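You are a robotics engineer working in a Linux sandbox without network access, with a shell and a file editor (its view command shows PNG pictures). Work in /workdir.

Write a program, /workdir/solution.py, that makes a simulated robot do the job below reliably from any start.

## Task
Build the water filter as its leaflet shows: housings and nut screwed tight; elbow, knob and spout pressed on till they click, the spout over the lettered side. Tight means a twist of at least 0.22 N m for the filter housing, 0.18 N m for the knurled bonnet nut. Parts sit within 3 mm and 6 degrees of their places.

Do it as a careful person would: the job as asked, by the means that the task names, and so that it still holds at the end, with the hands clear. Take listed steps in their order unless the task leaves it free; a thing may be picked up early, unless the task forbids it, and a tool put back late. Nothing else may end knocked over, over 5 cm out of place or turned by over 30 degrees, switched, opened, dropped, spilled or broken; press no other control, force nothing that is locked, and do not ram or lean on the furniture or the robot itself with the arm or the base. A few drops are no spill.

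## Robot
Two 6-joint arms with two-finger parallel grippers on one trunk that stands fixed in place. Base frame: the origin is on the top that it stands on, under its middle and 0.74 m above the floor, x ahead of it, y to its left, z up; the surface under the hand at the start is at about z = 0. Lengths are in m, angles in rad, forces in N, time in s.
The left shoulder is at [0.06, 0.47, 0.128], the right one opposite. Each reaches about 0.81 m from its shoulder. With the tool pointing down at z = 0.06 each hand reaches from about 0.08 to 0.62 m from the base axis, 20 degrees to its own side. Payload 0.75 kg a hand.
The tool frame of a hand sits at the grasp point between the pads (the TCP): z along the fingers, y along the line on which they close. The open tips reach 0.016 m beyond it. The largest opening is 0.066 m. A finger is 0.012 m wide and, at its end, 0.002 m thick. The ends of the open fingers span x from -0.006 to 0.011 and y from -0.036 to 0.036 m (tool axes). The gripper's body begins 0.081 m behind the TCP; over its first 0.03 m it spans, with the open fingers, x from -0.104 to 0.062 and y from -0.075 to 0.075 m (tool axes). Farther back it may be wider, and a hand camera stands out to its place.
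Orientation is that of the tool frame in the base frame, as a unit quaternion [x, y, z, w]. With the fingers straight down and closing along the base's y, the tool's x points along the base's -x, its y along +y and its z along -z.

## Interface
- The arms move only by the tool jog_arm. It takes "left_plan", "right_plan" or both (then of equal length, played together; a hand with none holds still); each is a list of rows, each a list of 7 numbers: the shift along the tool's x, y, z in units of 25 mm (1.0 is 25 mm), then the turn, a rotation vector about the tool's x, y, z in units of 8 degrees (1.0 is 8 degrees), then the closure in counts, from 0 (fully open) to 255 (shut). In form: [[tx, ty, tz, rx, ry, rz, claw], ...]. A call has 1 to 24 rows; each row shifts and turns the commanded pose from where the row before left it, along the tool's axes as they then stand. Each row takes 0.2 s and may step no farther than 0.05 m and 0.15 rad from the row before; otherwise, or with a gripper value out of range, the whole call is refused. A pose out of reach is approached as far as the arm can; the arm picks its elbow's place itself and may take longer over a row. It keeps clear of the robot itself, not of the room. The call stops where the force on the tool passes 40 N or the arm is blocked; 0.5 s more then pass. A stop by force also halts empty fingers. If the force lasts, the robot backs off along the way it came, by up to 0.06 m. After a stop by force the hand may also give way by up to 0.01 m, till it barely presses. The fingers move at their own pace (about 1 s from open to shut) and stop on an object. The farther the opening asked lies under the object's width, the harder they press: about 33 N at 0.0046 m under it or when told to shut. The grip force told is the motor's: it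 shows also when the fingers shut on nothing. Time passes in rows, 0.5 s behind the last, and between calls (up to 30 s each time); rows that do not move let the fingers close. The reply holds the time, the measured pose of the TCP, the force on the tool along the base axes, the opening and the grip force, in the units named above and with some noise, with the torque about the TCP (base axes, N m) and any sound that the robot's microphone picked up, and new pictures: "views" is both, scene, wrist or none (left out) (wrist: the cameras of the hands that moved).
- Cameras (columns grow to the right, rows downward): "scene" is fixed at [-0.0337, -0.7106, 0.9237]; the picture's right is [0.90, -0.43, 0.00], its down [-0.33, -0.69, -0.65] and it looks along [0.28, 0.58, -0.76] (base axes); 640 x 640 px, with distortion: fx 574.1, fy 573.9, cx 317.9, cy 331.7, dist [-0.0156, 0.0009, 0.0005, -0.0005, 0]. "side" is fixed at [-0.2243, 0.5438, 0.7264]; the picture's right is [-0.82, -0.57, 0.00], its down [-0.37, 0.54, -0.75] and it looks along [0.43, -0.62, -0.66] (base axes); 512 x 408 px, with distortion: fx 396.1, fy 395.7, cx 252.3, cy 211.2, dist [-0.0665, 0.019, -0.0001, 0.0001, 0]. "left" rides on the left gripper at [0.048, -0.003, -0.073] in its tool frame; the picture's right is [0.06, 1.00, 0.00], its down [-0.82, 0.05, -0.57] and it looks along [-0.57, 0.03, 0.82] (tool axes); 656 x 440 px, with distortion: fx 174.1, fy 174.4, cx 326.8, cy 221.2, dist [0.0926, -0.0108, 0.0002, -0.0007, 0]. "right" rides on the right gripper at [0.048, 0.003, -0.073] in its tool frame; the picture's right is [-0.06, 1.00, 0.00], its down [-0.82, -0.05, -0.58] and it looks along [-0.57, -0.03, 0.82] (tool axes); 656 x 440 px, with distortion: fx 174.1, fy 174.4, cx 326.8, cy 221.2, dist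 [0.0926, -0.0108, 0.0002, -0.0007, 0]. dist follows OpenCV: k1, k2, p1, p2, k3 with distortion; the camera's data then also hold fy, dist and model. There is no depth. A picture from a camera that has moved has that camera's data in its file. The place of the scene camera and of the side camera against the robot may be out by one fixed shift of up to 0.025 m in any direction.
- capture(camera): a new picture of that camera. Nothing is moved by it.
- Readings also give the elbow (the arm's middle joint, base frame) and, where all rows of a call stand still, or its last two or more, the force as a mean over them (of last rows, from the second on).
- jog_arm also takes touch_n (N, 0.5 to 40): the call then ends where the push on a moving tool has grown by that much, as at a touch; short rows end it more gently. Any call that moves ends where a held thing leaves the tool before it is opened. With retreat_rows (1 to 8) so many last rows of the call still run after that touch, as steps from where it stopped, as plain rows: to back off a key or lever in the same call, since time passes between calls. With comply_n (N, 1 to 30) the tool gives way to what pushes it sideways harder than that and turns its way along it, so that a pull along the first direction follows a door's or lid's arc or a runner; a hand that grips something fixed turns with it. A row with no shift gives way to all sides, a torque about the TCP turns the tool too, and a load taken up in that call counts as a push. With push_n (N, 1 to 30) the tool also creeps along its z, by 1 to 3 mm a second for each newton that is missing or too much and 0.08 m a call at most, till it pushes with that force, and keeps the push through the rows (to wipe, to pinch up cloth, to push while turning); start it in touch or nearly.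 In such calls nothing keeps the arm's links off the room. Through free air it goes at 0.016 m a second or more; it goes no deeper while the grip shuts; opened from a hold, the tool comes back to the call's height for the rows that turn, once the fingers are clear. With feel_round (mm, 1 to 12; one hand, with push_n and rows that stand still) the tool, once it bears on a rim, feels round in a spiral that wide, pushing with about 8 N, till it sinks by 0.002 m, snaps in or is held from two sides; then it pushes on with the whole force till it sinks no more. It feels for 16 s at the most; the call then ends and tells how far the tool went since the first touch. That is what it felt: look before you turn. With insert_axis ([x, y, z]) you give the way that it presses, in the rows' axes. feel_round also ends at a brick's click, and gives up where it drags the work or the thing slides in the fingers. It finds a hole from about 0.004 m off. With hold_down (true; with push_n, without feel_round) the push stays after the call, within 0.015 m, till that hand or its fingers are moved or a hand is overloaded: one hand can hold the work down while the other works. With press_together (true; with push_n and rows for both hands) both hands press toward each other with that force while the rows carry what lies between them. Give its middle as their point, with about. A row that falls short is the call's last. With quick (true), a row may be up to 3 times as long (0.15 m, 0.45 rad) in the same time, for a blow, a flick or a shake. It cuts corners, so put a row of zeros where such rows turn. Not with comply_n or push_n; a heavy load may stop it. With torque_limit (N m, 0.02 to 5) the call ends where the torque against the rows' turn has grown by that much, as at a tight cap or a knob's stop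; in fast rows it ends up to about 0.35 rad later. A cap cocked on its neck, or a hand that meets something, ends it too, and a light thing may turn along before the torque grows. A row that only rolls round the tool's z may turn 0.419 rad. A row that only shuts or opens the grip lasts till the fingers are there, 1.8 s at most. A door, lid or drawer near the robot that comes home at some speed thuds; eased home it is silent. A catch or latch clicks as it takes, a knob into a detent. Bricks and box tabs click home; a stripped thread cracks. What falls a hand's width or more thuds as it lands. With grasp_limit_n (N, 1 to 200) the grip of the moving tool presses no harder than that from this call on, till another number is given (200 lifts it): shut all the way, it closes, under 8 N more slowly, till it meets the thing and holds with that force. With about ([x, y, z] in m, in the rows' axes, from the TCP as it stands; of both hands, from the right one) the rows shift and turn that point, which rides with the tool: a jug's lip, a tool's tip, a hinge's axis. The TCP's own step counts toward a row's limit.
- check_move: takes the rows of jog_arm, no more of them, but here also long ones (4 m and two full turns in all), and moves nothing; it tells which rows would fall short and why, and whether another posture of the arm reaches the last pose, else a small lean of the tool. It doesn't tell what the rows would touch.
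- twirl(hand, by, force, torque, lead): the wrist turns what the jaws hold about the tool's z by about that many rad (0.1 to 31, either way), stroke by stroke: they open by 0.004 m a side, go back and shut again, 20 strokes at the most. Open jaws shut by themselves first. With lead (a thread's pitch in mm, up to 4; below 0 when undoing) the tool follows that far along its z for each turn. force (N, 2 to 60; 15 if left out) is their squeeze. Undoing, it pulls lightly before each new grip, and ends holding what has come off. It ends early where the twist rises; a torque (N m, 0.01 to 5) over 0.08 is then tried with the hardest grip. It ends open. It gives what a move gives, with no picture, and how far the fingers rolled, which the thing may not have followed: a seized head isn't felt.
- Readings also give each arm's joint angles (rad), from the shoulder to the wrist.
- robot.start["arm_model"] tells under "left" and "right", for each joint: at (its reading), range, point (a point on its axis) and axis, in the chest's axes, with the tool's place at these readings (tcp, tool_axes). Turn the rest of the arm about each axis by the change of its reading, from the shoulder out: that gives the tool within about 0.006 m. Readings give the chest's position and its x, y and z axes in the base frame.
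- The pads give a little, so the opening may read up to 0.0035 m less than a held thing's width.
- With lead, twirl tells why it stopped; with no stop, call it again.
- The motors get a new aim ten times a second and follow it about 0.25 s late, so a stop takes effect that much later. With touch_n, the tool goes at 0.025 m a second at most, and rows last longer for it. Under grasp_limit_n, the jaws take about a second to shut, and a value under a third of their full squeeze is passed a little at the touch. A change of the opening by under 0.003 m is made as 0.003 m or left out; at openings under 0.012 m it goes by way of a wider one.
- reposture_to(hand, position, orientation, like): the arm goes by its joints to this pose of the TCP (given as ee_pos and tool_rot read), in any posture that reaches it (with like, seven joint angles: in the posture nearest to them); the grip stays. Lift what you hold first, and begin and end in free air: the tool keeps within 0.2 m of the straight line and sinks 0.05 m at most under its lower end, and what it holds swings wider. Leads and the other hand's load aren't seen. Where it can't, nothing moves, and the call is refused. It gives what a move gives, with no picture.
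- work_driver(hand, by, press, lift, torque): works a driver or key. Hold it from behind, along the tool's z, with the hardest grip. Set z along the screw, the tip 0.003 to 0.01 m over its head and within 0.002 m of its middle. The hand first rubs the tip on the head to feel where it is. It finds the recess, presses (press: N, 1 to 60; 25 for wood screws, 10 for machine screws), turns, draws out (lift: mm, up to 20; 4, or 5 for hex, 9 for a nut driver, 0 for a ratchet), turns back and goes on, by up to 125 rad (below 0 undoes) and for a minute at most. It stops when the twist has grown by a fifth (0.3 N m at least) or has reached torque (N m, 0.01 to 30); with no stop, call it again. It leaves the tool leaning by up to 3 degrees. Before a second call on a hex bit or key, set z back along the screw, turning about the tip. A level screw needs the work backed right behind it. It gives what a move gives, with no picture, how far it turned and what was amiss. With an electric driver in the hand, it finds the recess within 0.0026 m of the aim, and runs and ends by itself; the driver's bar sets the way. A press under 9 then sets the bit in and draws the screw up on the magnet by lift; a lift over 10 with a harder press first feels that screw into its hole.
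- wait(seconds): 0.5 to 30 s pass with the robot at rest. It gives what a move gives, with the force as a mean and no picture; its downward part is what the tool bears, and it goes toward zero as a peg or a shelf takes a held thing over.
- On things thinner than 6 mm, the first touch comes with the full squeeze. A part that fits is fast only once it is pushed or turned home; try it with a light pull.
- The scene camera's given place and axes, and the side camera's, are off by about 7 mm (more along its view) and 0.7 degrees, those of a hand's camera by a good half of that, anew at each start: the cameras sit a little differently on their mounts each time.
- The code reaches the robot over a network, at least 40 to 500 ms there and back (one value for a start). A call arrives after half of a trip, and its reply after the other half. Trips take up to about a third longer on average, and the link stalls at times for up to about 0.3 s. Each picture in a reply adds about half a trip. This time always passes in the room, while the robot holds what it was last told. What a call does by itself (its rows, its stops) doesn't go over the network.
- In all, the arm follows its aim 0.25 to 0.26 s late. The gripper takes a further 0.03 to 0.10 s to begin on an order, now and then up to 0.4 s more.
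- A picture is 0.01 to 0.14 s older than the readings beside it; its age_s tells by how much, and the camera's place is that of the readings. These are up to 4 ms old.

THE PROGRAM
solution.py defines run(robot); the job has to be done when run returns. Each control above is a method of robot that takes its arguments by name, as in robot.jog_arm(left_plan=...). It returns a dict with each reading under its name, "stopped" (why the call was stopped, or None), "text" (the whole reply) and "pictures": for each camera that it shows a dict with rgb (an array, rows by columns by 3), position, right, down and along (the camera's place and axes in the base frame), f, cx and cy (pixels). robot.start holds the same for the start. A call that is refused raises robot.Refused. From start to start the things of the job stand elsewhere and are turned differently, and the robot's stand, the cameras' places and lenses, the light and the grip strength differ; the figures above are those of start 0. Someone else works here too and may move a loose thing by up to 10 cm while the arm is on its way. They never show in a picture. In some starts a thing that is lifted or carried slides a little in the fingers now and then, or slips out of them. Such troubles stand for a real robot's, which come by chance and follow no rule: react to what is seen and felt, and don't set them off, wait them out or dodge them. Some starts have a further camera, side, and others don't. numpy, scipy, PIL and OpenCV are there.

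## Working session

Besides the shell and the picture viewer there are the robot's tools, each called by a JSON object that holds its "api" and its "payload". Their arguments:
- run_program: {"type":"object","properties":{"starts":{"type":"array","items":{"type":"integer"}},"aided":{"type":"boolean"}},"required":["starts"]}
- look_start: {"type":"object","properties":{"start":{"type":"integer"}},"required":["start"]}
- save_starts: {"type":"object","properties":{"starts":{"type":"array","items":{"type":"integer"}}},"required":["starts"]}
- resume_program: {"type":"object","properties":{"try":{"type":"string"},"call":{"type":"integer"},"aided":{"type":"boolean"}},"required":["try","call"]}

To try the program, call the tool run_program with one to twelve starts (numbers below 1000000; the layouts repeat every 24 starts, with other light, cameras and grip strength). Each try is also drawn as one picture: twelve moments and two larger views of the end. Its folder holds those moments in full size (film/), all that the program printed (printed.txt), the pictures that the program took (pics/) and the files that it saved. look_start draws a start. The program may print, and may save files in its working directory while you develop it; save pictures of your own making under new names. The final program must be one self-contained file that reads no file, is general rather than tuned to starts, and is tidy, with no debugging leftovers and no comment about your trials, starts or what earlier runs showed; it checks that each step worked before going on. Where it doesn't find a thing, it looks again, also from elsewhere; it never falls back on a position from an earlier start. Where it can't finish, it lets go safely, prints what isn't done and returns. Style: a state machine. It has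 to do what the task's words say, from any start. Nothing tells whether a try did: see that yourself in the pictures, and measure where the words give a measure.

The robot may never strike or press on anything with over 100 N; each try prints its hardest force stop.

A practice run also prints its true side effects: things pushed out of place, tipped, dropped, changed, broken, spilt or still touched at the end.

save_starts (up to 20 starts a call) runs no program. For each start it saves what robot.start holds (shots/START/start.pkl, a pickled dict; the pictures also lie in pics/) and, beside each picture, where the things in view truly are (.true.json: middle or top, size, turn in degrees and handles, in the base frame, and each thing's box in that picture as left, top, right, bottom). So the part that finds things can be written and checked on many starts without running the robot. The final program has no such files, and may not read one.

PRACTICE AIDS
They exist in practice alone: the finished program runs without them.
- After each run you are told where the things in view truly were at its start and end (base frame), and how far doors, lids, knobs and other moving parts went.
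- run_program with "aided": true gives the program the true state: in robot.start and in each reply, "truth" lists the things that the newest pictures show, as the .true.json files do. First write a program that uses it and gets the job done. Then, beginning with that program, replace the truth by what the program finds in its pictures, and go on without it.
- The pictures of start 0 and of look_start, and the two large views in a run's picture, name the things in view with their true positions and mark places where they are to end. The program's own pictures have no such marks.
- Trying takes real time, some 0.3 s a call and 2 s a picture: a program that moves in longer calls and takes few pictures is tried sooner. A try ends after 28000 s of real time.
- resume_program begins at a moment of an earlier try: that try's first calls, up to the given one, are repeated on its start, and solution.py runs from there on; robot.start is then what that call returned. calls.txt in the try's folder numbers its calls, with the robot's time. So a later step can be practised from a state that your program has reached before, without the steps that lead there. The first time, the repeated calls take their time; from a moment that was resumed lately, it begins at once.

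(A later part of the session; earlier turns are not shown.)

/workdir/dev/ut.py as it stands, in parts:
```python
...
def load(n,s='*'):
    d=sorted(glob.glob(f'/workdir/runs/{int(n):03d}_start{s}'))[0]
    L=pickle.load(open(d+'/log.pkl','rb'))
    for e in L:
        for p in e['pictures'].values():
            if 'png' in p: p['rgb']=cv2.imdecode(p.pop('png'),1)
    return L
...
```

```bash
cd /workdir && cat src/f_room.py src/a_geometry.py; cat dev/hooks.py dev/res.py dev/_h.py dev/sum.sh dev/nt.sh dev/ed.py
```

```text
# ------------------------------------------------------------------- room

HAND_BOXES = ((-25, 25, 75, -105, -81), (-104, -50, 22, -140, -92), (-50, 30, 28, -190, -105),
              (25, 62, 17, -110, -66))    # rail, far camera, motor, near camera: x, half y and z in MM
ROOMY = 0.025
TALLEST = 0.14
LOOKOUTS = np.array([    # x, y toward the arm's own side, the hand's turn and its lean
    (0.19, 0.06, 0, 0), (0.30, 0.17, 0, -18), (0.27, 0.22, 0, 12), (0.14, 0.25, 0, 10), (0.24, 0.34, 90, 10),
    (0.18, 0.15, 90, -25), (0.20, 0.22, 170, 0), (0.28, 0.04, 180, -25), (0.19, 0.05, 135, 15)])


def hand_points(gap):
    """Points all over the hand, in the tool's axes."""
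    points = []
    for side in (-1, 1):
        corners = finger_corners(gap, side)
        for level in np.vstack([np.linspace(corners[:4], corners[4:8], 8), corners[None, 8:]]):
            points += [level, (level + level[[1, 3, 0, 2]]) / 2]
    for x0, x1, y, z0, z1 in HAND_BOXES:
        lines = [np.linspace(a, b, int((b - a) / 18) + 2) for a, b in ((x0, x1), (-y, y), (z0, z1))]
        points.append(np.stack(np.meshgrid(*lines), -1).reshape(-1, 3) * MM)
    return np.vstack(points)


def fits_hand(shape, hold, gap):
    """Whether the hand, at this pose in the shape's axes, keeps off it."""
    points = carry(inverse(hold), shape.hull) / MM
    body = min(outside(np.maximum((x0, -y, z0) - points, points - (x1, y, z1))).min() for x0, x1, y, z0, z1 in HAND_BOXES)
    return body > 5 and (shape.round or shape.distance(carry(hold, hand_points(gap))).min() > 3 * MM)


def arm_points(arm, joints, on_tool):
    """The points that ride on the tool, then eight along the middle of the forearm."""
    elbow, wrist, _ = arm.links(joints)
    return np.vstack([carry(arm.tool(joints), on_tool), np.linspace(elbow, wrist, 8)])


class Room:
    """What is known to stand on the table, and ways for the arms that keep clear of it."""

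    def __init__(self, arms, things):
        self.arms, self.things = arms, things
        self.tours = 0

    def around(self, *left_out):
        return [thing for thing in self.things if thing.place is not None and thing not in left_out]

    def clearance(self, arm, way, gap, left_out=(), load=None, floor=0, alone=False):
        """For each posture of the way, how far hand, load and forearm stay from everything."""
        on_tool = hand_points(gap)
        spare = 8 * MM * ramp(on_tool[:, 2], -0.03, FINGERTIP)    # fingertips are meant to come close
        if load is not None:
            on_tool, spare = np.vstack([on_tool, load]), np.r_[spare, np.zeros(len(load))]
        points = np.vstack([arm_points(arm, joints, on_tool) for joints in way])
        free = np.minimum(points[:, 2] - floor, 0.1)
        for thing in self.around(*left_out):
            near = norm(points - thing.middle()) < thing.shape.radius + 0.07
            if near.any():
                free[near] = np.minimum(free[near], thing.distance(points[near]))
        for other in self.arms:
            if other is not arm and not alone:
                free = np.minimum(free, norm(points - carry(other.tool(), Z * -0.1)) - 0.14)
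        return (free.reshape(len(way), -1) + np.r_[spare, [-0.04] * 8]).min(1)

    def effort(self, arm, tool, rise, gap, part):
        """How awkward it is for the arm to come down to the tool pose at a part."""
        way = [arm.above(tool, height) for height in (0, rise / 2, rise)]
        if abs(tool[2, 1]) > 0.6 or tool[2, 2] > -0.2 or not all(arm.reaches(each) for each in way):
            return np.inf
        joints = [arm.joints_for(each) for each in way]
        free = self.clearance(arm, joints, gap, [part], alone=True) / MM
        return (np.mean(np.maximum(20 - free, 0)) / 4 + max(7 - free.min(), 0) * 3 + 10 * abs(tool[2, 1])
                + 4 * ramp(arm.overreach(tool), -0.06, 0) + 0.1 * abs(joints[0][5]) + 0.5 * abs(joints[0][3])
                + 45 * ramp(arm.crowding(joints[0]), -0.012, 0.008) ** 2)

    def free_spots(self, part, *near):
        """A few places on the table with room around them, not far from the given points."""
        spots = np.mgrid[0.12:0.39:0.02, -0.34:0.35:0.02, 0:1].reshape(3, -1).T
        space = np.min([thing.distance(spots + Z * 0.01) for thing in self.around(part)], axis=0)
        merit = np.minimum(space, 0.11) - 0.08 * sum(norm(spots - point) for point in near)
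        for _ in range(5):
            best = np.where(space > 0.045, merit, merit - 1).argmax()
            merit[norm(spots - spots[best]) < 0.07] -= 0.5
            yield spots[best]

    def routes(self, arm, goal):
        """Ways to a posture by their corners: the straight one, higher ones, then roundabout ones."""
        start, end = arm.tool(), arm.tool(goal)
        yield [goal]
        for aside in (0, 0.25, -0.25):
            for extra in (0, 0.03, 0.06, 0.1, 0.15):
                level = max(start[2, 3], end[2, 3]) + extra
                up = arm.line(start, raised(start, level - start[2, 3]), 0.03)
                down = arm.line(end, raised(end, level - end[2, 3]), 0.03)[::-1]
                over = [up[-1] * (1 - u) + down[0] * u + [aside, 0, 0, 0, 0, 0] for u in (0.25, 0.75)]
                yield up + over + down + [goal]

    def travel(self, arm, tool, left_out=(), load=None, floor=0, **options):
        """Takes the arm to a tool pose by the first way that is clear."""
        gap = arm.gap if load is not None else max(arm.gap, OPENING * (1 - arm.claw / 255))
        goal = arm.nearest(tool)
        ends = self.clearance(arm, [arm.joints, goal], gap, left_out, load, floor) - 2 * MM
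        best_margin, best = -np.inf, None
        for corners in self.routes(arm, goal):
            way = [q for a, b in zip([arm.joints] + corners, corners) if norm(b - a) > 1e-3 for q in arm.between(a, b)]
            way = way or [goal]
            gone = np.cumsum(norm(np.diff([arm.joints] + way, axis=0))) * 0.04
            wanted = np.minimum(ROOMY, np.minimum(ends[0] + gone, ends[1] + gone[-1] - gone))
            free = self.clearance(arm, way, gap, left_out, load, floor)
            margin = (free - wanted).min() + min(free.min() - min(ends.min(), 8 * MM), 0) * 10
            if margin > best_margin + MM and arm.barred(way[::len(way) // 24 + 1]):
                margin = min(margin, 0) - 0.06
            if margin > best_margin + MM:
                best_margin, best = margin, way
            if margin >= -3 * MM:
                break
        note("travel", len(best), "margin", round(best_margin / MM), "ends", np.round(ends / MM))  #D
        if best_margin < -0.09:
            raise Trouble("there is no clear way")
        return arm.follow(best, **options)

    def park(self, arm, floor=0):
        spot = pose([0.27, 0.42 * arm.side, 0.22], pointing(-90 * DEG * arm.side))
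        if norm((arm.tool() - spot)[:3, 3]) > 0.04:
            self.travel(arm, spot, floor=floor)

    def make_way(self, arm, floor=0):
        self.park(self.arms[arm is self.arms[0]], floor)

    def tour(self):
        """Views of the whole table, from other angles each time."""
        views, change = [], np.sin(self.tours * np.array([0.7, 2, 1.3, 4])) * (0.02, 0.03, 40, 5)
        self.tours += 1
        for arm in self.arms:
            self.make_way(arm, TALLEST)
            arm.set_opening(OPENING)
            for x, y, yaw, lean in LOOKOUTS + change:
                tool = pose([x, y * arm.side - 0.02, 0.2], pointing(-yaw * DEG * arm.side, lean * DEG))
                if arm.can_go(tool):
                    views.append(self.travel(arm, tool, floor=TALLEST, rest=3, look=True))
        return views

    def circle(self, point, distance, floor=0):
        """Views of a point from three sides, the second one from straight above."""
        arm, views = min(self.arms, key=lambda arm: abs(norm(point - arm.shoulder) - 0.33)), []
        self.make_way(arm, floor)
        arm.set_opening(OPENING)
        outward = np.arctan2(*(point - arm.shoulder)[1::-1])
        for side, lean in ((-110, -20), (0, 15), (110, -20)):
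            for lift, aside in product((0, 0.02, 0.04, 0.07, 0.1, 0.14), (0, -25, 25, -50, 50)):
                tool = pose(point + Z * lift, pointing(outward + (side + aside) * DEG, lean * DEG)) @ pose(-Z * distance)
                if self.clearance(arm, [arm.nearest(tool)], OPENING, floor=floor)[0] > ROOMY and arm.can_go(tool):
                    views.append(self.travel(arm, tool, floor=floor, rest=2, look=True))
                    break
        return views
"""Builds the water filter of the leaflet with two arms and their hand cameras.

The arms' readings are first calibrated against the filter base. Each part is then
found by matching its model to the pictures, picked, measured in the fingers, set
in, fastened and looked at again. The class Job at the end is the state machine.
Poses are 4 x 4 matrices in the base frame; lengths are metres unless marked MM.
"""
import copy
import re
from dataclasses import dataclass, replace
from functools import lru_cache
from itertools import product

import cv2
import numpy as np
from scipy.optimize import least_squares
from scipy.spatial import ConvexHull
from scipy.spatial.transform import Rotation

# ---------------------------------------------------------------- geometry

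MM = 0.001
DEG = np.pi / 180
X, Y, Z = np.eye(3)


def turn(vector):
    """The rotation matrix of a rotation vector."""
    return cv2.Rodrigues(np.asarray(vector, float))[0]


def pose(at=(0, 0, 0), axes=np.eye(3)):
    result = np.eye(4)
    result[:3, :3], result[:3, 3] = axes, at
    return result


def spun(angle):
    return pose(axes=turn(Z * angle))


def inverse(place):
    return pose(-place[:3, 3] @ place[:3, :3], place[:3, :3].T)


def carry(place, points):
    return points @ place[:3, :3].T + place[:3, 3]


def raised(place, height):
    return pose(Z * height) @ place


def from_twist(twist):
    return pose(twist[:3], turn(twist[3:]))


def to_twist(place):
    return np.r_[place[:3, 3], Rotation.from_matrix(place[:3, :3]).as_rotvec()]


def norm(vectors):
    return np.linalg.norm(vectors, axis=-1)


def unit(vectors):
    return vectors / (norm(vectors)[..., None] + 1e-12)


def wrap(angle):
    return (angle + np.pi) % (2 * np.pi) - np.pi


def heading(place):
    return np.arctan2(place[1, 0], place[0, 0])


def tilt(place):
    return np.arccos(np.clip(place[2, 2], -1, 1))


def swing(start, end):
    """The shortest rotation that takes one direction into another."""
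    across = np.cross(start, end) + Y * 1e-9
    return turn(unit(across * 1e6) * np.arctan2(norm(across), start @ end))


def about(point, axes):
    """The motion that turns things about a point."""
    return pose(point, axes) @ pose(-point)


def pointing(yaw, lean=0.0):
    """Tool axes with the fingers down; a lean below 0 lowers the camera's side."""
    return turn(Z * yaw) @ turn(Y * (np.pi + lean))
# ======== development hooks
import resource,pickle,time,traceback,base64,zlib
np.set_printoptions(suppress=True,linewidth=200,precision=3)
LOG=[];SNAPS=[];CHECK={};NF=None;T0=time.time();N0=0
NAMES={'base':'filter base','rack':'fittings rack','check valve':'green check valve','elbow':'inlet elbow','gasket':'red gasket','sediment cartridge':'pleated sediment cartridge','carbon cartridge':'carbon cartridge','stopper':'cartridge stopper','housing':'filter housing','valve core':'brass valve core','bonnet nut':'knurled bonnet nut','knob':'blue tap knob','collar':'spout collar','spout':'gooseneck spout'}
def note(*a): print('[%d]'%(len(LOG)-1+N0),*a,file=NF,flush=True)
def log(tag,r):
    d={k:v for k,v in r.items() if k!='pictures'};d['pictures']={c:dict(p) for c,p in r.get('pictures',{}).items()}
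    for p in d['pictures'].values(): p['png']=cv2.imencode('.png',p.pop('rgb'))[1]
    d['tag']=tag;LOG.append(d)
    extra=[l for l in r['text'].splitlines() if not l.startswith(('t:','left_','right_','chest','left joints','right joints'))] if tag not in('start','check_move') else []
    if extra: note('SAID',' | '.join(extra)[:300])
class Proxy:
    def __init__(s,robot): s.robot=robot;s.start=robot.start;s.Refused=robot.Refused;log('start',s.start)
    def __getattr__(s,n):
        def f(**k):
            r=getattr(s.robot,n)(**k);log(n,r);LOG[-1]['args']=k;return r
        return f
def truths(kind,last=False):
    out=[]
    for e in LOG[::-1]:
        for t in e.get('truth') or []:
            if t['name']==NAMES[kind] and all(norm(np.subtract(t['centre'],o['centre']))>.02 for o in out): out.append(t)
        if last and e['pictures']: break
    return out
def tplace(kind,t):
    off={'elbow':[7.5,0,0],'spout':[0,20.5,0]}.get(kind,[0,0,0])
    return pose([*t['centre'][:2],t['foot_top_z'][0]])@spun(t['yaw']*DEG)@pose(np.array(off)*MM)
def snap(job,view,tag,part=None):
    part=part or job.part
    SNAPS.append(dict(i=view.index,arm=view.arm.name,errors=view.arm.errors.copy(),balance=view.arm.balance,tag=tag,part=job.room.things.index(part),things=[(t.kind,t.place) for t in job.room.things]))
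    b=truths('base');p=truths(part.kind,True)
    if b and p and part.place is not None and tag!='close':
        t=min(p,key=lambda t:norm(t['centre']-part.middle()));B=tplace('base',b[0])
        note('  TRUE',tag,np.round(carry(inverse(B),np.array(t['centre']))/MM,1),t['foot_top_z'],'yaw',t['yaw']-b[0]['yaw'],'tilt',t['tilt'],'| mine',np.round(carry(inverse(job.base.place),part.middle())/MM,1),round(tilt(part.place)/DEG),'| base',b[0]['centre'][:2],b[0]['yaw'])
_init=View.__init__
def _vi(s,*a): _init(s,*a);s.index=len(LOG)-1
View.__init__=_vi
def freeze(job):
    T=job.room.things
    def enc(v):
        if isinstance(v,Thing): return ('T',T.index(v))
        if isinstance(v,Arm): return ('A',job.arms.index(v))
        if isinstance(v,Step): return ('S',STEPS.index(v))
        if isinstance(v,View): return ('V',None)
        if isinstance(v,Plan): return ('P',enc(vars(v)))
        if isinstance(v,Grip): return ('G',vars(v))
        if isinstance(v,tuple): return ('U',[enc(x) for x in v])
        if isinstance(v,Shape): return ('W',v.solids[0].skin[:2])
        if isinstance(v,list): return ('L',[enc(x) for x in v if not isinstance(x,View)])
        if isinstance(v,dict): return ('D',[(enc(a),enc(b)) for a,b in v.items()])
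        return ('V',copy.deepcopy(v))
    return dict(job={k:enc(v) for k,v in vars(job).items() if k not in('room','robot')},tours=job.room.tours,places=[t.place for t in T],arms=[{k:enc(v) for k,v in vars(a).items() if k!='robot'} for a in job.arms])
def thaw(job,c):
    T=job.room.things
    def dec(e):
        k,v=e
        return Plan(**dec(v)) if k=='P' else Grip(**v) if k=='G' else tuple(map(dec,v)) if k=='U' else Shape(Wires(*v)) if k=='W' else T[v] if k=='T' else job.arms[v] if k=='A' else STEPS[v] if k=='S' else [dec(x) for x in v] if k=='L' else {dec(a):dec(b) for a,b in v} if k=='D' else v
    for k,v in c['job'].items(): setattr(job,k,dec(v))
    for t,p in zip(T,c['places']): t.place=p
    for a,d in zip(job.arms,c['arms']): vars(a).update({k:dec(v) for k,v in d.items()})
    job.room.tours=c['tours'];return getattr(job,c['state'])
class Halt(BaseException): pass
def halt(job,name): return False
def checkpoint(job,state):
    CHECK[len(LOG)-1+N0]=dict(freeze(job),state=state.__name__);note('==',state.__name__,job.step.kind if job.step else '','t',LOG[-1].get('t'),'real',round(time.time()-T0),'cpu',round(time.process_time()),'MB',resource.getrusage(0).ru_maxrss//1000)
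    if halt(job,state.__name__): raise Halt
RESUME=None
def resumed(job):
    global N0
    if RESUME: N0,c=pickle.loads(zlib.decompress(base64.b64decode(RESUME)));return thaw(job,c)
def main(job): job.run()
def run(robot):
    global NF
    NF=open('notes.txt','w');job=Job(Proxy(robot))
    try: main(job)
    except Halt: pass
    except Exception: note(traceback.format_exc());print(traceback.format_exc()[-70:])
    finally: pickle.dump(LOG,open('log.pkl','wb'));pickle.dump(dict(snaps=SNAPS,check=CHECK),open('snaps.pkl','wb'))
"""python dev/res.py RUN START CALL [state] -> dev/_resume.py"""
import sys,glob,pickle,zlib,base64
d=glob.glob(f'/workdir/runs/{int(sys.argv[1]):03d}_start{sys.argv[2]}')[0];n=int(sys.argv[3]);c=pickle.load(open(d+'/snaps.pkl','rb'))['check'][n]
if len(sys.argv)>4:c['state']=sys.argv[4]
open('/workdir/dev/_resume.py','w').write('RESUME=%r\n'%base64.b64encode(zlib.compress(pickle.dumps((n,c)))));print(d,c['state'])
def halt(job,name): return job.mishaps>3 and name=='choose'
#!/bin/bash
# sum.sh RUN [regex]: per start, the notable notes
for d in /workdir/runs/$(printf %03d $1)_start*; do s=${d##*start}; echo "--- $s: pecks $(grep -c '  peck' $d/notes.txt) $(grep ' == ' $d/notes.txt | tail -1 | cut -c1-80)"
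awk -v rx="${2:-TROUBLE|SLID|== (align|rock|set_down)|Traceback}" '/ == /{k=$4" "$5} /\] hold/{h=$0} $0~rx{ if($0~/SLID/) print h, k, "SLID"; else print $0 }' $d/notes.txt | sed -E 's/\[ +/[/g; s/ +/ /g; s/gap 0[.0-9]+//' | cut -c1-100 | head -${3:-14}; done
#!/bin/bash
# nt.sh RUN START FROM TO [regex] [width]
awk -F'[][]' -v a=$3 -v b=$4 '$2>=a && $2<=b' /workdir/runs/$(printf %03d $1)_start$2/notes.txt | grep -E "${5:-.}" | sed -E 's/\[ +/[/g; s/ +/ /g' | cut -c1-${6:-100}
def sub(f,a,b):
    import glob
    f=glob.glob('/workdir/src/%s_*.py'%f)[0] if len(f)==1 else f
    t=open(f).read();assert t.count(a)==1,(f,a,t.count(a));open(f,'w').write(t.replace(a,b))
def cut(f,a,z,b):
    """replaces from a up to (not including) z"""
    import glob
    f=glob.glob('/workdir/src/%s_*.py'%f)[0] if len(f)==1 else f
    t=open(f).read();assert t.count(a)==1,(f,a,t.count(a));i=t.index(a);j=t.index(z,i+len(a)) if z else len(t);open(f,'w').write(t[:i]+b+t[j:])
```

```bash
cd /workdir && sed -n 262,273p src/i_job.py; cat src/c_vision.py | sed -n 1,226p
```

```text
        return self.height(point)

    def peck(self, foot, centre):
        """Hops the part from where it bears on the rim to the next likeliest spot, till it sinks."""
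        arm, start = self.arm, self.arm.joints
        first = landed = carry(arm.tool(), foot)
        ahead, across, _ = turn(Z * heading(arm.tool())).T
        error = np.clip(self.height(foot) - self.step.entry, -2, 2) * MM    # it lies along the camera's line of sight
        shifts, lag = grid(4.5 * MM, 0.25 * MM), np.zeros(2)
        spots, odds = centre + ahead * error * 0.7 + shifts, np.exp(-np.hypot(shifts @ ahead, 1.5 * shifts @ across) / MM)
        for index in range(24):
            odds *= 1 - 0.95 * np.exp(-(norm((spots - landed)[:, :2]) / (1.1 * MM)) ** 2)
# ------------------------------------------------------------------ vision

EDGE_NOISE = 0.5                                           # pixels
VIEW_NOISE = np.array([0.3 * MM] * 3 + [0.0015] * 3)       # what calibration leaves in a camera's pose


def ramp(value, low, high):
    return np.clip((value - low) / (high - low), 0, 1)


def colour_map(rgb, colour):
    """How much each pixel has the named colour, from 0 to 1."""
    red, green, blue = cv2.split(cv2.GaussianBlur(rgb.astype(np.float32), (0, 0), 0.8))

    def over(a, b):
        return (a - b) / (a + b + 20)

    warmth = over(red, blue)
    return {
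        "blue": lambda: ramp(warmth, -0.08, -0.22),
        "glass": lambda: ramp(warmth, 0.04, -0.04),
        "red": lambda: ramp(over(red, green), 0.16, 0.26),
        "green": lambda: ramp(over(green, np.maximum(red, blue)), 0.01, 0.1),
        "brass": lambda: ramp(over(green, blue), 0.18, 0.3),
        "brown": lambda: ramp(abs(over(red, green) - 0.13), 0.06, 0.03),
        "pale": lambda: ramp(abs(warmth), 0.17, 0.07) * ramp(green, 50, 90),
        "grey": lambda: ramp(abs(warmth + 0.02), 0.14, 0.07) * ramp(green, 210, 160),
        "steel": lambda: ramp(abs(warmth), 0.15, 0.08),
        "black": lambda: ramp(green, 100, 60),
    }[colour]()


class View:
    """One picture of a hand camera, with the readings that place it."""

    def __init__(self, picture, arm):
        self.arm, self.joints, self.gap, self.rgb = arm, arm.joints, arm.gap, picture["rgb"]
        left, _, right = np.linalg.svd(np.c_[picture["right"], picture["down"], picture["along"]])
        self.mount = inverse(arm.forward(arm.joints)) @ pose(picture["position"], left @ right)
        self.focus = np.array([picture["f"], picture.get("fy", picture["f"])])
        self.centre = np.array([picture["cx"], picture["cy"]])
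        self.distortion = picture.get("dist", [0] * 5)
        self.free = self.beside_fingers()

    def tool(self):
        return self.arm.tool(self.joints)

    def camera_in_tool(self):
        error = self.arm.errors[6:12]
        return pose(self.mount[:3, 3] + error[:3], turn(error[3:]) @ self.mount[:3, :3])

    def camera(self):
        return self.tool() @ self.camera_in_tool()

    def pixels(self, points):
        """Where points given in the camera's axes lie in the picture."""
        depth = np.maximum(points[..., 2], 1e-4)
        a, b = points[..., 0] / depth, points[..., 1] / depth
        k1, k2, p1, p2, k3 = self.distortion
        square = np.minimum(a * a + b * b, 5)
        gain = 1 + square * (k1 + square * (k2 + square * k3)) + np.clip(2 * (p1 * b + p2 * a), -0.1, 0.1)
        return np.stack([a * gain + p2 * square, b * gain + p1 * square], -1) * self.focus + self.centre

    def polygon(self, points):
        """The convex outline in the picture of points given in the camera's axes."""
        return cv2.convexHull(np.clip(self.pixels(points), -2000, 2000).round().astype(np.int32))

    def beside_fingers(self):
        covered = np.zeros(self.rgb.shape[:2], np.uint8)
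        for side in (-1, 1):
            corners = carry(inverse(self.camera_in_tool()), finger_corners(self.gap, side))
            for piece in (corners[:8], corners[4:]):
                cv2.fillConvexPoly(covered, self.polygon(piece), 1)
        return 1 - cv2.dilate(covered, np.ones((7, 7))).astype(np.float32)

    @lru_cache(6)
    def lab(self):
        lab = cv2.cvtColor(self.rgb.astype(np.float32) / 255, cv2.COLOR_RGB2Lab)
        return cv2.GaussianBlur(lab * np.float32([1, 1.5, 1.5]), (0, 0), 0.6)

    @lru_cache(12)
    def edge_map(self, blur):
        """The direction of the edges as (cos, sin) of twice its angle, shorter where they are faint."""
        smooth = cv2.GaussianBlur(self.lab(), (0, 0), 0.6)
        gx, gy = cv2.Sobel(smooth, -1, 1, 0) / 8, cv2.Sobel(smooth, -1, 0, 1) / 8
        xx, xy, yy = (sum(cv2.split(product)) for product in (gx * gx, gx * gy, gy * gy))
        weight = self.free / (xx + yy + 6)
        return cv2.GaussianBlur(cv2.merge([(xx - yy) * weight, 2 * xy * weight, self.free]), (0, 0), blur)

    @lru_cache(20)
    def colour_map(self, colour):
        return colour_map(self.rgb * self.arm.balance, colour) * self.free

    def nearest_edges(self, pixels, normals, reach):
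        """How far along each normal the likeliest edge lies, and how strong it is."""
        steps = np.arange(-reach - 1, reach + 1.01, 0.5)
        lines = pixels[:, None] + steps[:, None] * normals[:, None]
        across = (normals[:, ::-1] * [1, -1])[:, None]
        profile = sum(sample(self.lab(), lines + s * across, cv2.INTER_CUBIC) for s in (-1, 0, 1)) / 3
        slope = norm(profile[:, 2:] - profile[:, :-2])
        before, here, after, steps = slope[:, :-2], slope[:, 1:-1], slope[:, 2:], steps[2:-2]
        strength = here * ((here >= before) & (here > after) & (here > 0.8))
        offsets = steps + np.clip((before - after) / np.minimum(before - 2 * here + after, -1e-6), -1, 1) / 4
        best = (strength / (strength + 4) * np.exp(-2 * (steps / reach) ** 2)).argmax(1)
        rows = np.arange(len(best))
        return offsets[rows, best], strength[rows, best]


def sample(image, pixels, method=cv2.INTER_LINEAR):
    return cv2.remap(image, pixels.astype(np.float32), None, method)


def unhidden(points, place, eye, others):
    points = carry(place, points)
    points = points + unit(eye - points) * 1.5 * MM
    seen = np.ones(len(points), bool)
    for other in others:
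        seen &= ~other.hides(points, eye)
    return seen


def trace(view, shape, place, others):
    """The outline as the view should show it: points, their pixels, normals and weights."""
    camera = view.camera()
    points, tangents = shape.outline(carry(inverse(place), camera[:3, 3]))
    seen = unhidden(points, place, camera[:3, 3], others)
    points, tangents, into = points[seen], tangents[seen], inverse(camera) @ place
    pixels = view.pixels(carry(into, points))
    along = (view.pixels(carry(into, points + tangents / 100)) - pixels) * 100
    return points, pixels, unit(along)[:, ::-1] * [-1, 1], np.minimum(norm(along) / 3, 1)


def match(view, shape, place, shifts, others=(), blur=1.0):
    """For each shift of the place: sums of edge match, its weight, colour match and its weight."""
    camera = view.camera()
    into, moves = inverse(camera) @ place, (shifts @ camera[:3, :3])[:, None].astype(np.float32)
    sums = np.zeros((4, len(shifts)))
    points, _, normals, weights = trace(view, shape, place, others)
    if len(points):
        found = sample(view.edge_map(blur), view.pixels(carry(into, points).astype(np.float32) + moves))
        nx, ny = normals.T
        sums[0] = found[..., 0] @ (weights * (nx * nx - ny * ny)) + found[..., 1] @ (weights * 2 * nx * ny)
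        sums[1] = found[..., 2] @ weights
    points, colours = shape.patches(carry(inverse(place), camera[:3, 3]))
    seen = unhidden(points, place, camera[:3, 3], others)
    for colour in set(colours[seen]):
        pixels = view.pixels(carry(into, points[seen & (colours == colour)]).astype(np.float32) + moves)
        sums[2] += sample(view.colour_map(colour), pixels).sum(1)
        sums[3] += sample(view.free, pixels).sum(1)
    return sums


def likeness(views, shape, place, shifts=np.zeros((1, 3)), others=(), blur=1.0):
    """How well the pictures show the shape at each shift of the place, from 0 to 1."""
    edges, length, colour, area = sum(match(view, shape, place, shifts, others, blur) for view in views)
    if not shape.colours:
        return edges / (length + 5)
    return edges / (length + 5) * (0.2 + 0.8 * colour / (area + 1))


def evidence(view, shape, place, frame, others, reach):
    """What a view tells of a twist of the shape in the frame: information matrix and vector."""
    points, pixels, normals, weights = trace(view, shape, place, others)
    if not len(points):
        return np.zeros((6, 6)), np.zeros(6)
    offsets, strength = view.nearest_edges(pixels, normals, reach)
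    weights = weights * sample(view.free, pixels[None])[0] * strength / (strength + 3)
    weights = weights / (1 + (offsets / (0.3 * reach)) ** 2) / EDGE_NOISE ** 2
    into, points = inverse(view.camera()) @ frame, carry(inverse(frame) @ place, points)
    slopes = np.array([((view.pixels(carry(into @ from_twist(step), points)) - pixels) * normals).sum(1)
                       for step in np.eye(6) * 1e-5]) / 1e-5
    information, pull = (slopes * weights) @ slopes.T, slopes @ (weights * offsets)
    eye = inverse(into)[:3, 3]
    lever = np.eye(6)
    lever[:3, 3:] = np.cross(eye, np.eye(3)).T
    noise = (lever * VIEW_NOISE ** 2) @ lever.T
    depth = (points.mean(0) - eye) * 0.2 / max(norm(pixels - pixels.mean(0)).mean(), 1)    # blur alters sizes
    noise[:3, :3] += np.outer(depth, depth)
    damping = np.linalg.inv(np.eye(6) + information @ noise)
    return damping @ information, damping @ pull


def fit(views, shape, place, slack, others=(), frame=None, start=None, reaches=(4, 3, 2, 2, 2)):
    """Moves the shape onto the pictures' edges; gives its place and the information on it.

    slack is how far it is expected to lie from the given place, in MM and degrees
    along the axes of the frame. The search begins at start, if that is given.
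    """
    frame = pose(place[:3, 3]) if frame is None else frame
    local, prior = inverse(frame) @ place, np.diag((np.array(slack) * np.repeat([MM, DEG], 3)) ** -2.0)
    moved = frame if start is None else start @ inverse(local)
    for reach in reaches:
        parts = [evidence(view, shape, moved @ local, moved, others, reach) for view in views]
        information = sum(part[0] for part in parts)
        pull = sum(part[1] for part in parts) - prior @ to_twist(inverse(frame) @ moved)
        moved = moved @ from_twist(np.linalg.solve(information + prior, pull))
    return from_twist(to_twist(moved @ local)), information


def sketch(view, shape, place):
    """The shape's outline drawn onto the edges that this view shows, so that the thing can be known again."""
    points, pixels, normals, weights = trace(view, shape, place, ())
    offsets, strength = view.nearest_edges(pixels, normals, 4)
    into = inverse(view.camera()) @ place
    across = np.c_[normals, 0 * offsets] * carry(into, points)[:, 2:] / view.focus[0]
    weights = weights * sample(view.free, pixels[None])[0] * ramp(strength, 1, 5)
    return Shape(Wires(points + (across * offsets[:, None]) @ into[:3, :3],
                       (np.cross(Z, across) * 3 * weights[:, None]) @ into[:3, :3]))


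def grid(span, step, first=X, second=Y):
    steps = np.arange(-round(span / step), round(span / step) + 1) * step
    return (steps[:, None, None] * first + steps[:, None] * second).reshape(-1, 3)


def ranked(found):
    return sorted(found, key=lambda item: -item[0])


def slide(views, shape, places, shifts, others=(), blur=1.0):
    """The best shift of each of the places, as (likeness, place), best first."""
    found = []
    for place in places:
        scores = likeness(views, shape, place, shifts, others, blur)
        found.append((scores.max(), pose(shifts[scores.argmax()]) @ place))
    return ranked(found)
```

```bash
cd /workdir && dev/nt.sh 29 46 88 135 '==|PLAN|hold|sink|end|TRUE|INSPECT|TROUBLE|turn|peck' 130 | head -70; grep -h INSPECT runs/02[2-9]_*/notes.txt | grep -E "elbow|spout" | sed -E 's/\[ +/[/g; s/ +/ /g' | cut -c1-90 | head -60
```

```text
[90] TRUE free [-134.1 0.7 36. ] [0.03, 0.042] yaw 244.0 tilt 0 | mine [-134. 0. 55.8] 0 | base [0.167, -0.046] -71.0
[90] == fasten check valve t 167.8 real 578 cpu 137 MB 301
[90] == inspect check valve t 167.8 real 578 cpu 137 MB 301
[92] travel 30 margin 5 ends [29. 35.]
[96] travel 18 margin 1 ends [34. 24.]
[97] INSPECT check valve 0.24 [-0. 0.1 5.4 0.1 -0. 0. ] at seat [0.339]
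[97] TRUE after [-134.1 0.7 36. ] [0.03, 0.042] yaw 244.0 tilt 0 | mine [-134. -0. 36.] 0 | base [0.167, -0.046] -71.0
[97] == choose check valve t 182.7 real 595 cpu 139 MB 301
[97] == scrutinise elbow t 182.7 real 595 cpu 139 MB 301
[98] travel 19 margin 26 ends [23. 58.]
[101] travel 24 margin 35 ends [58. 58.]
[105] travel 18 margin 35 ends [58. 58.]
[108] travel 18 margin 35 ends [58. 58.]
[109] TRUE studied [217.9 -33.8 29. ] [0.011, 0.046] yaw -19.0 tilt 0 | mine [218.1 -32. 28.5] 0 | base [0.167, -0.046] -71.0
[109] == choose_grip elbow t 208.4 real 786 cpu 202 MB 301
[111] PLAN elbow right 2.4 tips 17 lean -10 yaws 89 108 rest False
[111] == approach elbow t None real 804 cpu 202 MB 301
[112] travel 12 margin 14 ends [58. 37.]
[113] TRUE hover [217.9 -33.8 29. ] [0.011, 0.046] yaw -19.0 tilt 0 | mine [218.2 -32.5 28.5] 1 | base [0.167, -0.046] -71.0
[118] TRUE at [217.9 -33.8 29. ] [0.011, 0.046] yaw -19.0 tilt 0 | mine [218.4 -32.8 28.8] 1 | base [0.167, -0.046] -71.0
[118] == grasp elbow t 248.9 real 813 cpu 202 MB 301
[119] TRUE shut [218.2 -32.8 29. ] [0.011, 0.046] yaw -19.0 tilt 0 | mine [218.6 -32.3 28.8] 1 | base [0.167, -0.046] -71.0
[120] == bring elbow t 252.5 real 817 cpu 202 MB 301
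[121] travel 14 margin 1 ends [18. 20.]
[122] hold [0.1 -0. 0. -0.1 0.5 -0.1] [0.25 0.24] gap 0.0165
[122] TRUE over [-143.9 -3.3 91. ] [0.073, 0.108] yaw 13.0 tilt 0 | mine [-143.5 -2.3 91.4] 0 | base [0.167, -0.046] -71.0
[124] hold [-0.2 0. 0.2 -0.1 0.5 -0.4] [0.23 0.22] gap 0.0165
[124] TRUE near [-142.7 -2.7 79. ] [0.062, 0.097] yaw 13.0 tilt 0 | mine [-142. -1.2 79.7] 0 | base [0.167, -0.046] -71.0
[124] == insert elbow t 259.9 real 829 cpu 204 MB 301
[125] sink [0.7 0.8 55.6] 0.1 [-0.2 1.5 4.7] [-0.33 0.15 0.02]
[126] sink [0.8 -0.5 51.3] 0.1 [0.4 0.4 3.7] [-0.26 0. 0.08]
[127] sink [1. 0.1 48.3] 0.1 [-0.1 0.9 6. ] [-0.42 -0.03 0.04]
[128] hold [0.4 0.1 -0.4 0.3 1.8 -1. ] [0.19 0.17] gap 0.0165
[128] sink [1. 0.1 48.1] 0.1 [0.1 1.2 5.7] [-0.34 -0.05 0.07]
[129] sink [0.9 -0.1 44.8] 0.1 [2.9 11.2 11.7] [-0.46 -0.12 0.05]
[130] sink [1. -0. 44.8] 0.1 [2.7 9. 13.3] [-0.55 -0.1 0.08]
[131] sink [0.9 0. 44.8] 4.1 [1.7 11.4 13.6] [-0.42 -0.04 0.04]
[132] sink [0.9 -0.1 44.7] 8.1 [2.7 12.3 16.8] [-0.37 -0.08 0.07]
[133] sink [0.8 -0. 44.6] 12.1 [0.7 8.7 20.8] [-0.38 -0.12 0.06]
[134] sink [0.6 0.2 43.4] 16.1 [2.2 12.2 24.9] [-0.46 -0.02 0.09]
[134] end 43.2 [2.2 12.2 24.9] [-0.46 -0.02 0.09]
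[134] == release elbow t 271.0 real 844 cpu 204 MB 301
[171] INSPECT elbow 0.47 [0.1 -0.1 -0.3 -0.5 0. -2.4] at seat [0.441]
[112] INSPECT elbow 0.37 [0.5 -0.5 0. -0.1 -0.1 -2.7] at seat [0.348]
[836] INSPECT spout 0.49 [0.2 0.1 -0.3 1.1 0.2 -0.9] at seat [0.478]
[120] INSPECT elbow 0.47 [0. 0. -0.4 -0.2 0.3 0.8] at seat [0.46]
[890] INSPECT spout 0.25 [-0.2 -0.1 -4.8 -0.6 1.6 14.2] at seat [0.158]
[135] INSPECT elbow 0.41 [0.3 -0.3 -0.7 -0.1 0.1 -1.2] at seat [0.388]
[114] INSPECT elbow 0.41 [0.6 0.2 0.4 0.2 -0.1 1. ] at seat [0.385]
[851] INSPECT spout 0.44 [-0.1 0.1 0.2 0.3 0.2 2.9] at seat [0.391]
[993] INSPECT spout 0.32 [0.6 -1.4 5.9 -0.9 0.8 11.4] at seat [0.262]
[888] INSPECT spout 0.48 [0.1 0. -0.8 -0.4 -0.3 0.9] at seat [0.492]
[151] INSPECT elbow 0.41 [0.2 -0.3 -0.5 -0.2 0.5 -0.7] at seat [0.392]
[867] INSPECT spout 0.45 [-0.3 0. 0.2 0.1 0.3 -3. ] at seat [0.435]
[146] INSPECT elbow 0.38 [0.3 0. 0.2 0.5 0.2 11.6] at seat [0.27]
[171] INSPECT elbow 0.38 [0.3 0.2 0.1 0.7 0.3 11.9] at seat [0.267]
[194] INSPECT elbow 0.37 [0.5 -0. 0.2 0.3 -0. 11.6] at seat [0.262]
[217] INSPECT elbow 0.36 [0.4 0.1 0.1 0.8 -0.1 11.9] at seat [0.261]
[240] INSPECT elbow 0.37 [0.3 0.2 0.1 1. 0.2 12.1] at seat [0.265]
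[263] INSPECT elbow 0.34 [0.5 -0.2 0.3 0.4 -0. 11.9] at seat [0.237]
[286] INSPECT elbow 0.37 [0.4 0.2 0.1 0.5 -0.1 11.9] at seat [0.276]
[312] INSPECT elbow 0.38 [0.5 0.1 0.2 0.4 -0.2 12.1] at seat [0.263]
[336] INSPECT elbow 0.38 [0.5 0.1 0.4 0.4 0. 12.1] at seat [0.266]
[155] INSPECT elbow 0.46 [0.2 -0.1 -0.5 -0.5 -0.2 0.7] at seat [0.448]
[924] INSPECT spout 0.47 [-0.1 -0.1 -1.2 -0.8 0.2 0.8] at seat [0.478]
[156] INSPECT elbow 0.48 [0.4 0. 0.2 0.1 -0.3 -1.8] at seat [0.463]
[228] INSPECT elbow 0.41 [0.5 -0. -0.5 0.1 0. 0.1] at seat [0.377]
[981] INSPECT spout 0.51 [0.3 -0. 0.2 1. 0. -0.1] at seat [0.496]
[494] INSPECT elbow 0.41 [0.5 -0. 0.1 0.3 -0.1 -0.2] at seat [0.395]
```

```bash
cd /workdir && dev/nt.sh 29 63 1225 1262 '.' 210 | head -60; grep -h "== press elbow" runs/0[12]*/notes.txt | wc -l; dev/nt.sh 29 34 800 1100 'sink|end|== ' 100 | tail -22
```

```text
[1225] sink [-0.6 0. 30.1] 0.1 [0.7 1.8 12.8] [-0.24 0.04 -0.01]
[1225] end 30.0 [0.7 1.8 12.8] [-0.24 0.04 -0.01]
[1225] == release collar t 2300.4 real 3869 cpu 1049 MB 415
[1228] base moved [0.1 -0. 0.1 1.2 1.3 0. ] [0.588]
[1228] TRUE free [130.1 0.5 38. ] [0.03, 0.046] yaw 213.0 tilt 0 | mine [130. 0. 38.] 0 | base [0.211, -0.058] -92.0
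[1228] == fasten collar t 2304.4 real 3874 cpu 1050 MB 416
[1228] == inspect collar t 2304.4 real 3874 cpu 1050 MB 416
[1229] base moved [0. -0. 0. -0. 1.4 0.6] [0.59]
[1229] INSPECT collar 0.45 [-0.5 -0. 0.9 2.2 -0.3 0.2] at seat [0.422]
[1229] TRUE after [130.1 0.5 38. ] [0.03, 0.046] yaw 213.0 tilt 0 | mine [130. -0. 38.] 0 | base [0.211, -0.058] -92.0
[1229] == choose collar t 2305.7 real 3876 cpu 1050 MB 416
[1229] == scrutinise spout t 2305.7 real 3876 cpu 1050 MB 416
[1231] travel 13 margin 10 ends [23. 58.]
[1234] travel 18 margin 35 ends [58. 58.]
[1237] travel 18 margin 35 ends [58. 58.]
[1238] rests [(np.float64(0.36), 94), (np.float64(0.27), 60), (np.float64(0.23), 94), (np.float64(0.12), 98)]
[1238] polished 0.44 90
[1238] polished 0.25 63
[1238] polished 0.23 96
[1238] polished 0.4 92
[1238] STUDY spout 0.44 (array([227., -538., 19.]), 90)
[1238] TRUE studied [478. 36.7 21. ] [-0.011, 0.052] yaw -66.0 tilt 90 | mine [477.6 36. 21. ] 90 | base [0.211, -0.058] -92.0
[1238] == choose_grip spout t 2321.5 real 3922 cpu 1085 MB 423
[1240] PLAN spout right 6.1 tips 39.5 lean 52 yaws -68 -62 rest False
[1240] == approach spout t None real 3941 cpu 1088 MB 424
[1241] travel 32 margin -1 ends [58. 19.]
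[1243] part moved [0.8 -0.4 -0.4 34.4 -54. 40.5] [0.548]
[1243] TRUE hover [478. 36.7 21. ] [-0.011, 0.052] yaw -66.0 tilt 90 | mine [479.3 35.2 18.2] 94 | base [0.211, -0.058] -92.0
[1245] creep [2.2 -0.7 -7.1]
[1246] SAID right hand out of reach, approached as far as the arm can: row 1 (row 1: the arm would meet the robot's body; short by 0.006 m and 0.017 rad)
[1246] creep [2.2 -0.7 -6.9]
[1247] SAID right hand out of reach, approached as far as the arm can: row 1 (row 1: the arm would meet the robot's body; short by 0.009 m and 0.017 rad)
[1247] creep [2.2 -0.7 -6.9]
[1248] SAID right hand out of reach, approached as far as the arm can: row 1 (row 1: the arm would meet the robot's body; short by 0.011 m and 0.017 rad)
[1248] creep [2.2 -0.7 -6.9]
[1249] SAID right hand out of reach, approached as far as the arm can: row 1 (row 1: the arm would meet the robot's body; short by 0.012 m and 0.017 rad)
[1249] creep [2.2 -0.7 -6.9]
[1250] SAID right hand out of reach, approached as far as the arm can: row 1 (row 1: the arm would meet the robot's body; short by 0.012 m and 0.017 rad)
[1250] creep [2.2 -0.7 -6.9]
[1251] SAID right hand out of reach, approached as far as the arm can: row 1 (row 1: the arm would meet the robot's body; short by 0.014 m and 0.017 rad)
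[1252] part moved [0.3 0.1 -0.9 2.1 -9.8 -4.2] [0.527]
[1252] TRUE at [478. 36.7 21. ] [-0.011, 0.052] yaw -66.0 tilt 90 | mine [480.2 35.8 17.9] 95 | base [0.211, -0.058] -92.0
[1252] creep [2.6 -1.6 -6.9]
[1253] SAID right hand out of reach, approached as far as the arm can: row 1 (row 1: the arm would meet the robot's body; short by 0.013 m and 0.035 rad)
[1253] creep [2.6 -1.6 -6.9]
[1254] SAID right hand out of reach, approached as far as the arm can: row 1 (row 1: the arm would meet the robot's body; short by 0.014 m and 0.035 rad)
[1254] creep [2.6 -1.6 -6.9]
[1255] SAID right hand out of reach, approached as far as the arm can: row 1 (row 1: the arm would meet the robot's body; short by 0.014 m and 0.035 rad)
[1255] creep [2.6 -1.6 -6.9]
[1256] SAID right hand out of reach, approached as far as the arm can: row 1 (row 1: the arm would meet the robot's body; short by 0.014 m and 0.035 rad)
[1256] creep [2.6 -1.6 -6.9]
[1257] SAID right hand out of reach, approached as far as the arm can: row 1 (row 1: the arm would meet the robot's body; short by 0.014 m and 0.035 rad)
[1257] creep [2.6 -1.6 -6.9]
[1258] SAID right hand out of reach, approached as far as the arm can: row 1 (row 1: the arm would meet the robot's body; short by 0.015 m and 0.035 rad)
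[1258] TROUBLE the hand does not get there
[1258] == recover spout t 2375.3 real 3957 cpu 1089 MB 426
[1261] SAID right hand out of reach, approached as far as the arm can: row 1 (row 1: the arm would meet the robot's body; short by 0.008 m and 0.017 rad)
[1262] SAID right hand out of reach, approached as far as the arm can: row 1 (row 1: the arm would meet the robot's body; short by 0.008 m and 0.017 rad)
[1262] TROUBLE the arm does not get there
[1262] == recover spout t 2379.2 real 3960 cpu 1089 MB 426
7
[843] sink [0.5 -0.2 43.7] 0.1 [1.1 1.1 4.8] [-0.19 0.25 0.03]
[844] sink [0.3 0.1 43.2] 0.1 [1.2 0.8 3.1] [-0.21 0.2 0.01]
[845] sink [-0.1 -0.4 41.4] 0.1 [1. 1.1 3.5] [-0.31 0.1 0.07]
[846] sink [-0.1 -0.4 41.4] 0.1 [0.6 1.1 4.4] [-0.3 0.1 0.08]
[847] sink [0.1 -0.2 37.5] 0.1 [1.5 1.4 4.2] [-0.3 0.08 0.1 ]
[848] sink [-0.1 -0.7 35.2] 0.1 [0.7 0.4 5.8] [-0.31 0.12 0.06]
[849] sink [-0.3 -0.8 34.3] 0.1 [2.2 1.6 9.6] [-0.36 0.08 0.08]
[850] sink [-0.4 -0.8 34.2] 0.1 [1.5 0.2 11.1] [-0.34 0.08 0.09]
[851] sink [-0.4 -0.8 34.2] 4.1 [-0.8 0.2 9.8] [0.01 -0.19 0.01]
[852] sink [-0.3 -0.9 33.9] 8.1 [-1.6 -2.7 13.1] [0.14 -0.24 -0.03]
[853] sink [-0.4 -0.9 33.8] 12.1 [2.7 2.2 18.4] [-0.28 0.13 0.05]
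[854] sink [-0.8 -2.3 32.9] 16.1 [1.6 3.2 22.9] [-0.04 0.08 0. ]
[854] end 33.0 [1.6 3.2 22.9] [-0.04 0.08 0. ]
[854] == release spout t 1286.9 real 2571 cpu 363 MB 384
[857] == fasten spout t 1292.4 real 2579 cpu 364 MB 386
[857] == inspect spout t 1292.4 real 2579 cpu 364 MB 386
[859] travel 37 margin 17 ends [43. 58.]
[863] travel 18 margin 35 ends [58. 58.]
[866] travel 18 margin 35 ends [58. 58.]
[867] == choose spout t 1312.6 real 2601 cpu 371 MB 394
[867] == finish spout t 1312.6 real 2601 cpu 371 MB 394
[868] travel 13 margin 35 ends [58. 58.]
```

```bash
cd /workdir && python - <<'E'
import pickle
s=pickle.load(open('shots/0/start.pkl','rb'))
print([j['range'] for j in s['arm_model']['right']['joints']] if 'joints' in s['arm_model']['right'] else s['arm_model']['right'])
E
dev/nt.sh 29 55 55 125 '==|TRUE|TROUBLE|part moved|creep|STUDY|PLAN|SAID.*force' 150 | head -50
```

```text
{'at': [0.88855, 0.17453, 0.0, 1.36869, -0.00105, 1.61356, 0.88314], 'range': [[-3.05433, 3.05433], [-1.81514, 1.22173], [0.0, 0.0], [0.03491, 3.10669], [-3.05433, 3.05433], [-1.8326, 2.19911], [-3.05433, 3.05433]], 'point': [[0.06, -0.47, -0.048], [0.06, -0.47, 0.0], [0.06, -0.47, 0.0], [0.1298, -0.3841, 0.2851], [0.2559, -0.2289, 0.2907], [0.3189, -0.1513, 0.2934], [0.318, -0.1526, 0.1887]], 'axis': [[0.0, 0.0, 1.0], [-0.7761, 0.6306, 0.0], [0.0, 0.0, 0.0], [-0.7761, 0.6306, 0.0], [0.6303, 0.7758, 0.0276], [-0.7761, 0.6306, -0.0011], [-0.0088, -0.0125, -0.9999]], 'slides': [False, False, False, False, False, False, False], 'tcp': [0.3172, -0.1538, 0.0937], 'tool_axes': [[-1.0, -0.0045, 0.008], [-0.0046, 0.9999, -0.0124], [-0.008, -0.0125, -0.9999]]}
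[58] == choose t 76.7 real 478 cpu 122 MB 307
[58] == choose_grip check valve t 76.7 real 478 cpu 122 MB 307
[62] PLAN check valve left 2.3 tips 5.3 lean 10 yaws -165 -11 rest False
[62] == approach check valve t None real 512 cpu 126 MB 307
[65] part moved [-0.3 -0.1 0. -0.1 0. -0. ] [0.519]
[65] TRUE hover [-234.6 -57.8 6. ] [0.0, 0.012] yaw 29.0 tilt 0 | mine [-234.1 -58.4 6.4] 0 | base [0.185, -0.054] -86.0
[67] creep [0.2 1.1 -7.5]
[68] creep [0.1 0.8 -1.9]
[69] creep [0.1 0.9 -0.1]
[70] part moved [0.1 -0.6 -0. 0. -0. 0. ] [0.112]
[70] TRUE at [-234.6 -57.8 6. ] [0.0, 0.012] yaw 29.0 tilt 0 | mine [-233.5 -58.4 6.4] 0 | base [0.185, -0.054] -86.0
[70] TROUBLE it is not between the fingers
[70] == recover check valve t 121.9 real 521 cpu 126 MB 307
[74] == choose check valve t 128.6 real 527 cpu 126 MB 307
[74] == search check valve t 128.6 real 527 cpu 126 MB 307
[93] STUDY check valve 0.51 (array([112., 175., 6.]), 0)
[93] TRUE studied [-234.6 -57.8 6. ] [0.0, 0.012] yaw 29.0 tilt 0 | mine [-234.2 -58.1 5.9] 0 | base [0.185, -0.054] -86.0
[93] == choose check valve t 162.0 real 591 cpu 155 MB 307
[93] == choose_grip check valve t 162.0 real 591 cpu 155 MB 307
[95] PLAN check valve left 2.3 tips 5.3 lean 10 yaws -165 -11 rest False
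[95] == approach check valve t None real 620 cpu 159 MB 307
[101] part moved [-0.4 -0.1 -0. -0. 0.1 0. ] [0.521]
[101] TRUE hover [-234.6 -57.8 6. ] [0.0, 0.012] yaw 29.0 tilt 0 | mine [-234.1 -58.5 5.9] 0 | base [0.185, -0.054] -86.0
[103] creep [-0.5 0.5 -8.1]
[104] creep [-0.5 0.1 -1.5]
[105] creep [0. -0.9 0.3]
[106] part moved [0. 0. 0. 0. 0. 0.] [0.]
[106] TRUE at [-234.6 -57.8 6. ] [0.0, 0.012] yaw 29.0 tilt 0 | mine [-234.1 -58.5 5.9] 0 | base [0.185, -0.054] -86.0
[106] TROUBLE it is not between the fingers
[106] == recover check valve t 208.0 real 635 cpu 160 MB 307
[110] == choose check valve t 214.7 real 640 cpu 160 MB 307
[110] == search check valve t 214.7 real 640 cpu 160 MB 307
```

```bash
cd /workdir && cat dev/sn.py | head -40; dev/nt.sh 29 55 60 135 'travel|SAID|PLAN|part moved' 200 | head -30; grep -l "== press elbow" runs/0[12]*/notes.txt
```

```text
"""python sn.py RUN START 'regex of kind+tag' [scale crop cols]"""
from lib import *
import re
d=glob.glob(f'/workdir/runs/{int(sys.argv[1]):03d}_start{sys.argv[2]}')[0];L=load(sys.argv[1],sys.argv[2]);A=mkarms(L[0]);ims=[]
s,crop,cols=(list(map(int,sys.argv[4:]))+[2,256,6][len(sys.argv)-4:])
for n in pickle.load(open(d+'/snaps.pkl','rb'))['snaps']:
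    T=[Thing(*t) for t in n['things']];p=T[n['part']];name=p.kind+' '+n['tag']
    if not re.search(sys.argv[3],name+' #%d'%n['i']):continue
    a=A[n['arm']];a.errors=n['errors'];v=mkview(L[n['i']],a)
    ims.append(lab(overlay(v,[t for t in(p,T[2]) if t.place is not None],s,crop,[t for t in T if t.place is not None],mask=False,gamma=.8),name[-18:]+' %d'%n['i']))
sheet(ims,min(cols,len(ims)))
[62] PLAN check valve left 2.3 tips 5.3 lean 10 yaws -165 -11 rest False
[64] travel 19 margin 8 ends [58. 31.]
[65] part moved [-0.3 -0.1 0. -0.1 0. -0. ] [0.519]
[70] part moved [0.1 -0.6 -0. 0. -0. 0. ] [0.112]
[76] travel 7 margin 12 ends [52. 37.]
[79] travel 18 margin 6 ends [36. 42.]
[82] travel 15 margin 0 ends [43. 37.]
[85] travel 30 margin -1 ends [42. 26.]
[89] travel 15 margin 2 ends [24. 48.]
[92] travel 19 margin 1 ends [48. 47.]
[95] PLAN check valve left 2.3 tips 5.3 lean 10 yaws -165 -11 rest False
[99] travel 38 margin 5 ends [47. 31.]
[101] part moved [-0.4 -0.1 -0. -0. 0.1 0. ] [0.521]
[106] part moved [0. 0. 0. 0. 0. 0.] [0.]
[112] travel 7 margin 11 ends [50. 37.]
[115] travel 18 margin 8 ends [38. 42.]
[118] travel 15 margin -1 ends [43. 37.]
[121] travel 30 margin -1 ends [45. 26.]
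[125] travel 15 margin 1 ends [24. 48.]
[128] travel 19 margin 1 ends [48. 47.]
[131] PLAN check valve left 2.4 tips 5.3 lean 10 yaws -150 -11 rest False
[135] travel 35 margin 3 ends [47. 26.]
runs/014_start2/notes.txt
runs/014_start5/notes.txt
runs/021_start11/notes.txt
runs/021_start12/notes.txt
runs/021_start13/notes.txt
runs/021_start16/notes.txt
runs/021_start6/notes.txt
```

```bash
cd /workdir/dev && export OMP_NUM_THREADS=1 OPENBLAS_NUM_THREADS=1 && python sn.py 29 55 'check valve (hover|at) ' 1 330 3
```

```text
(no output)
```

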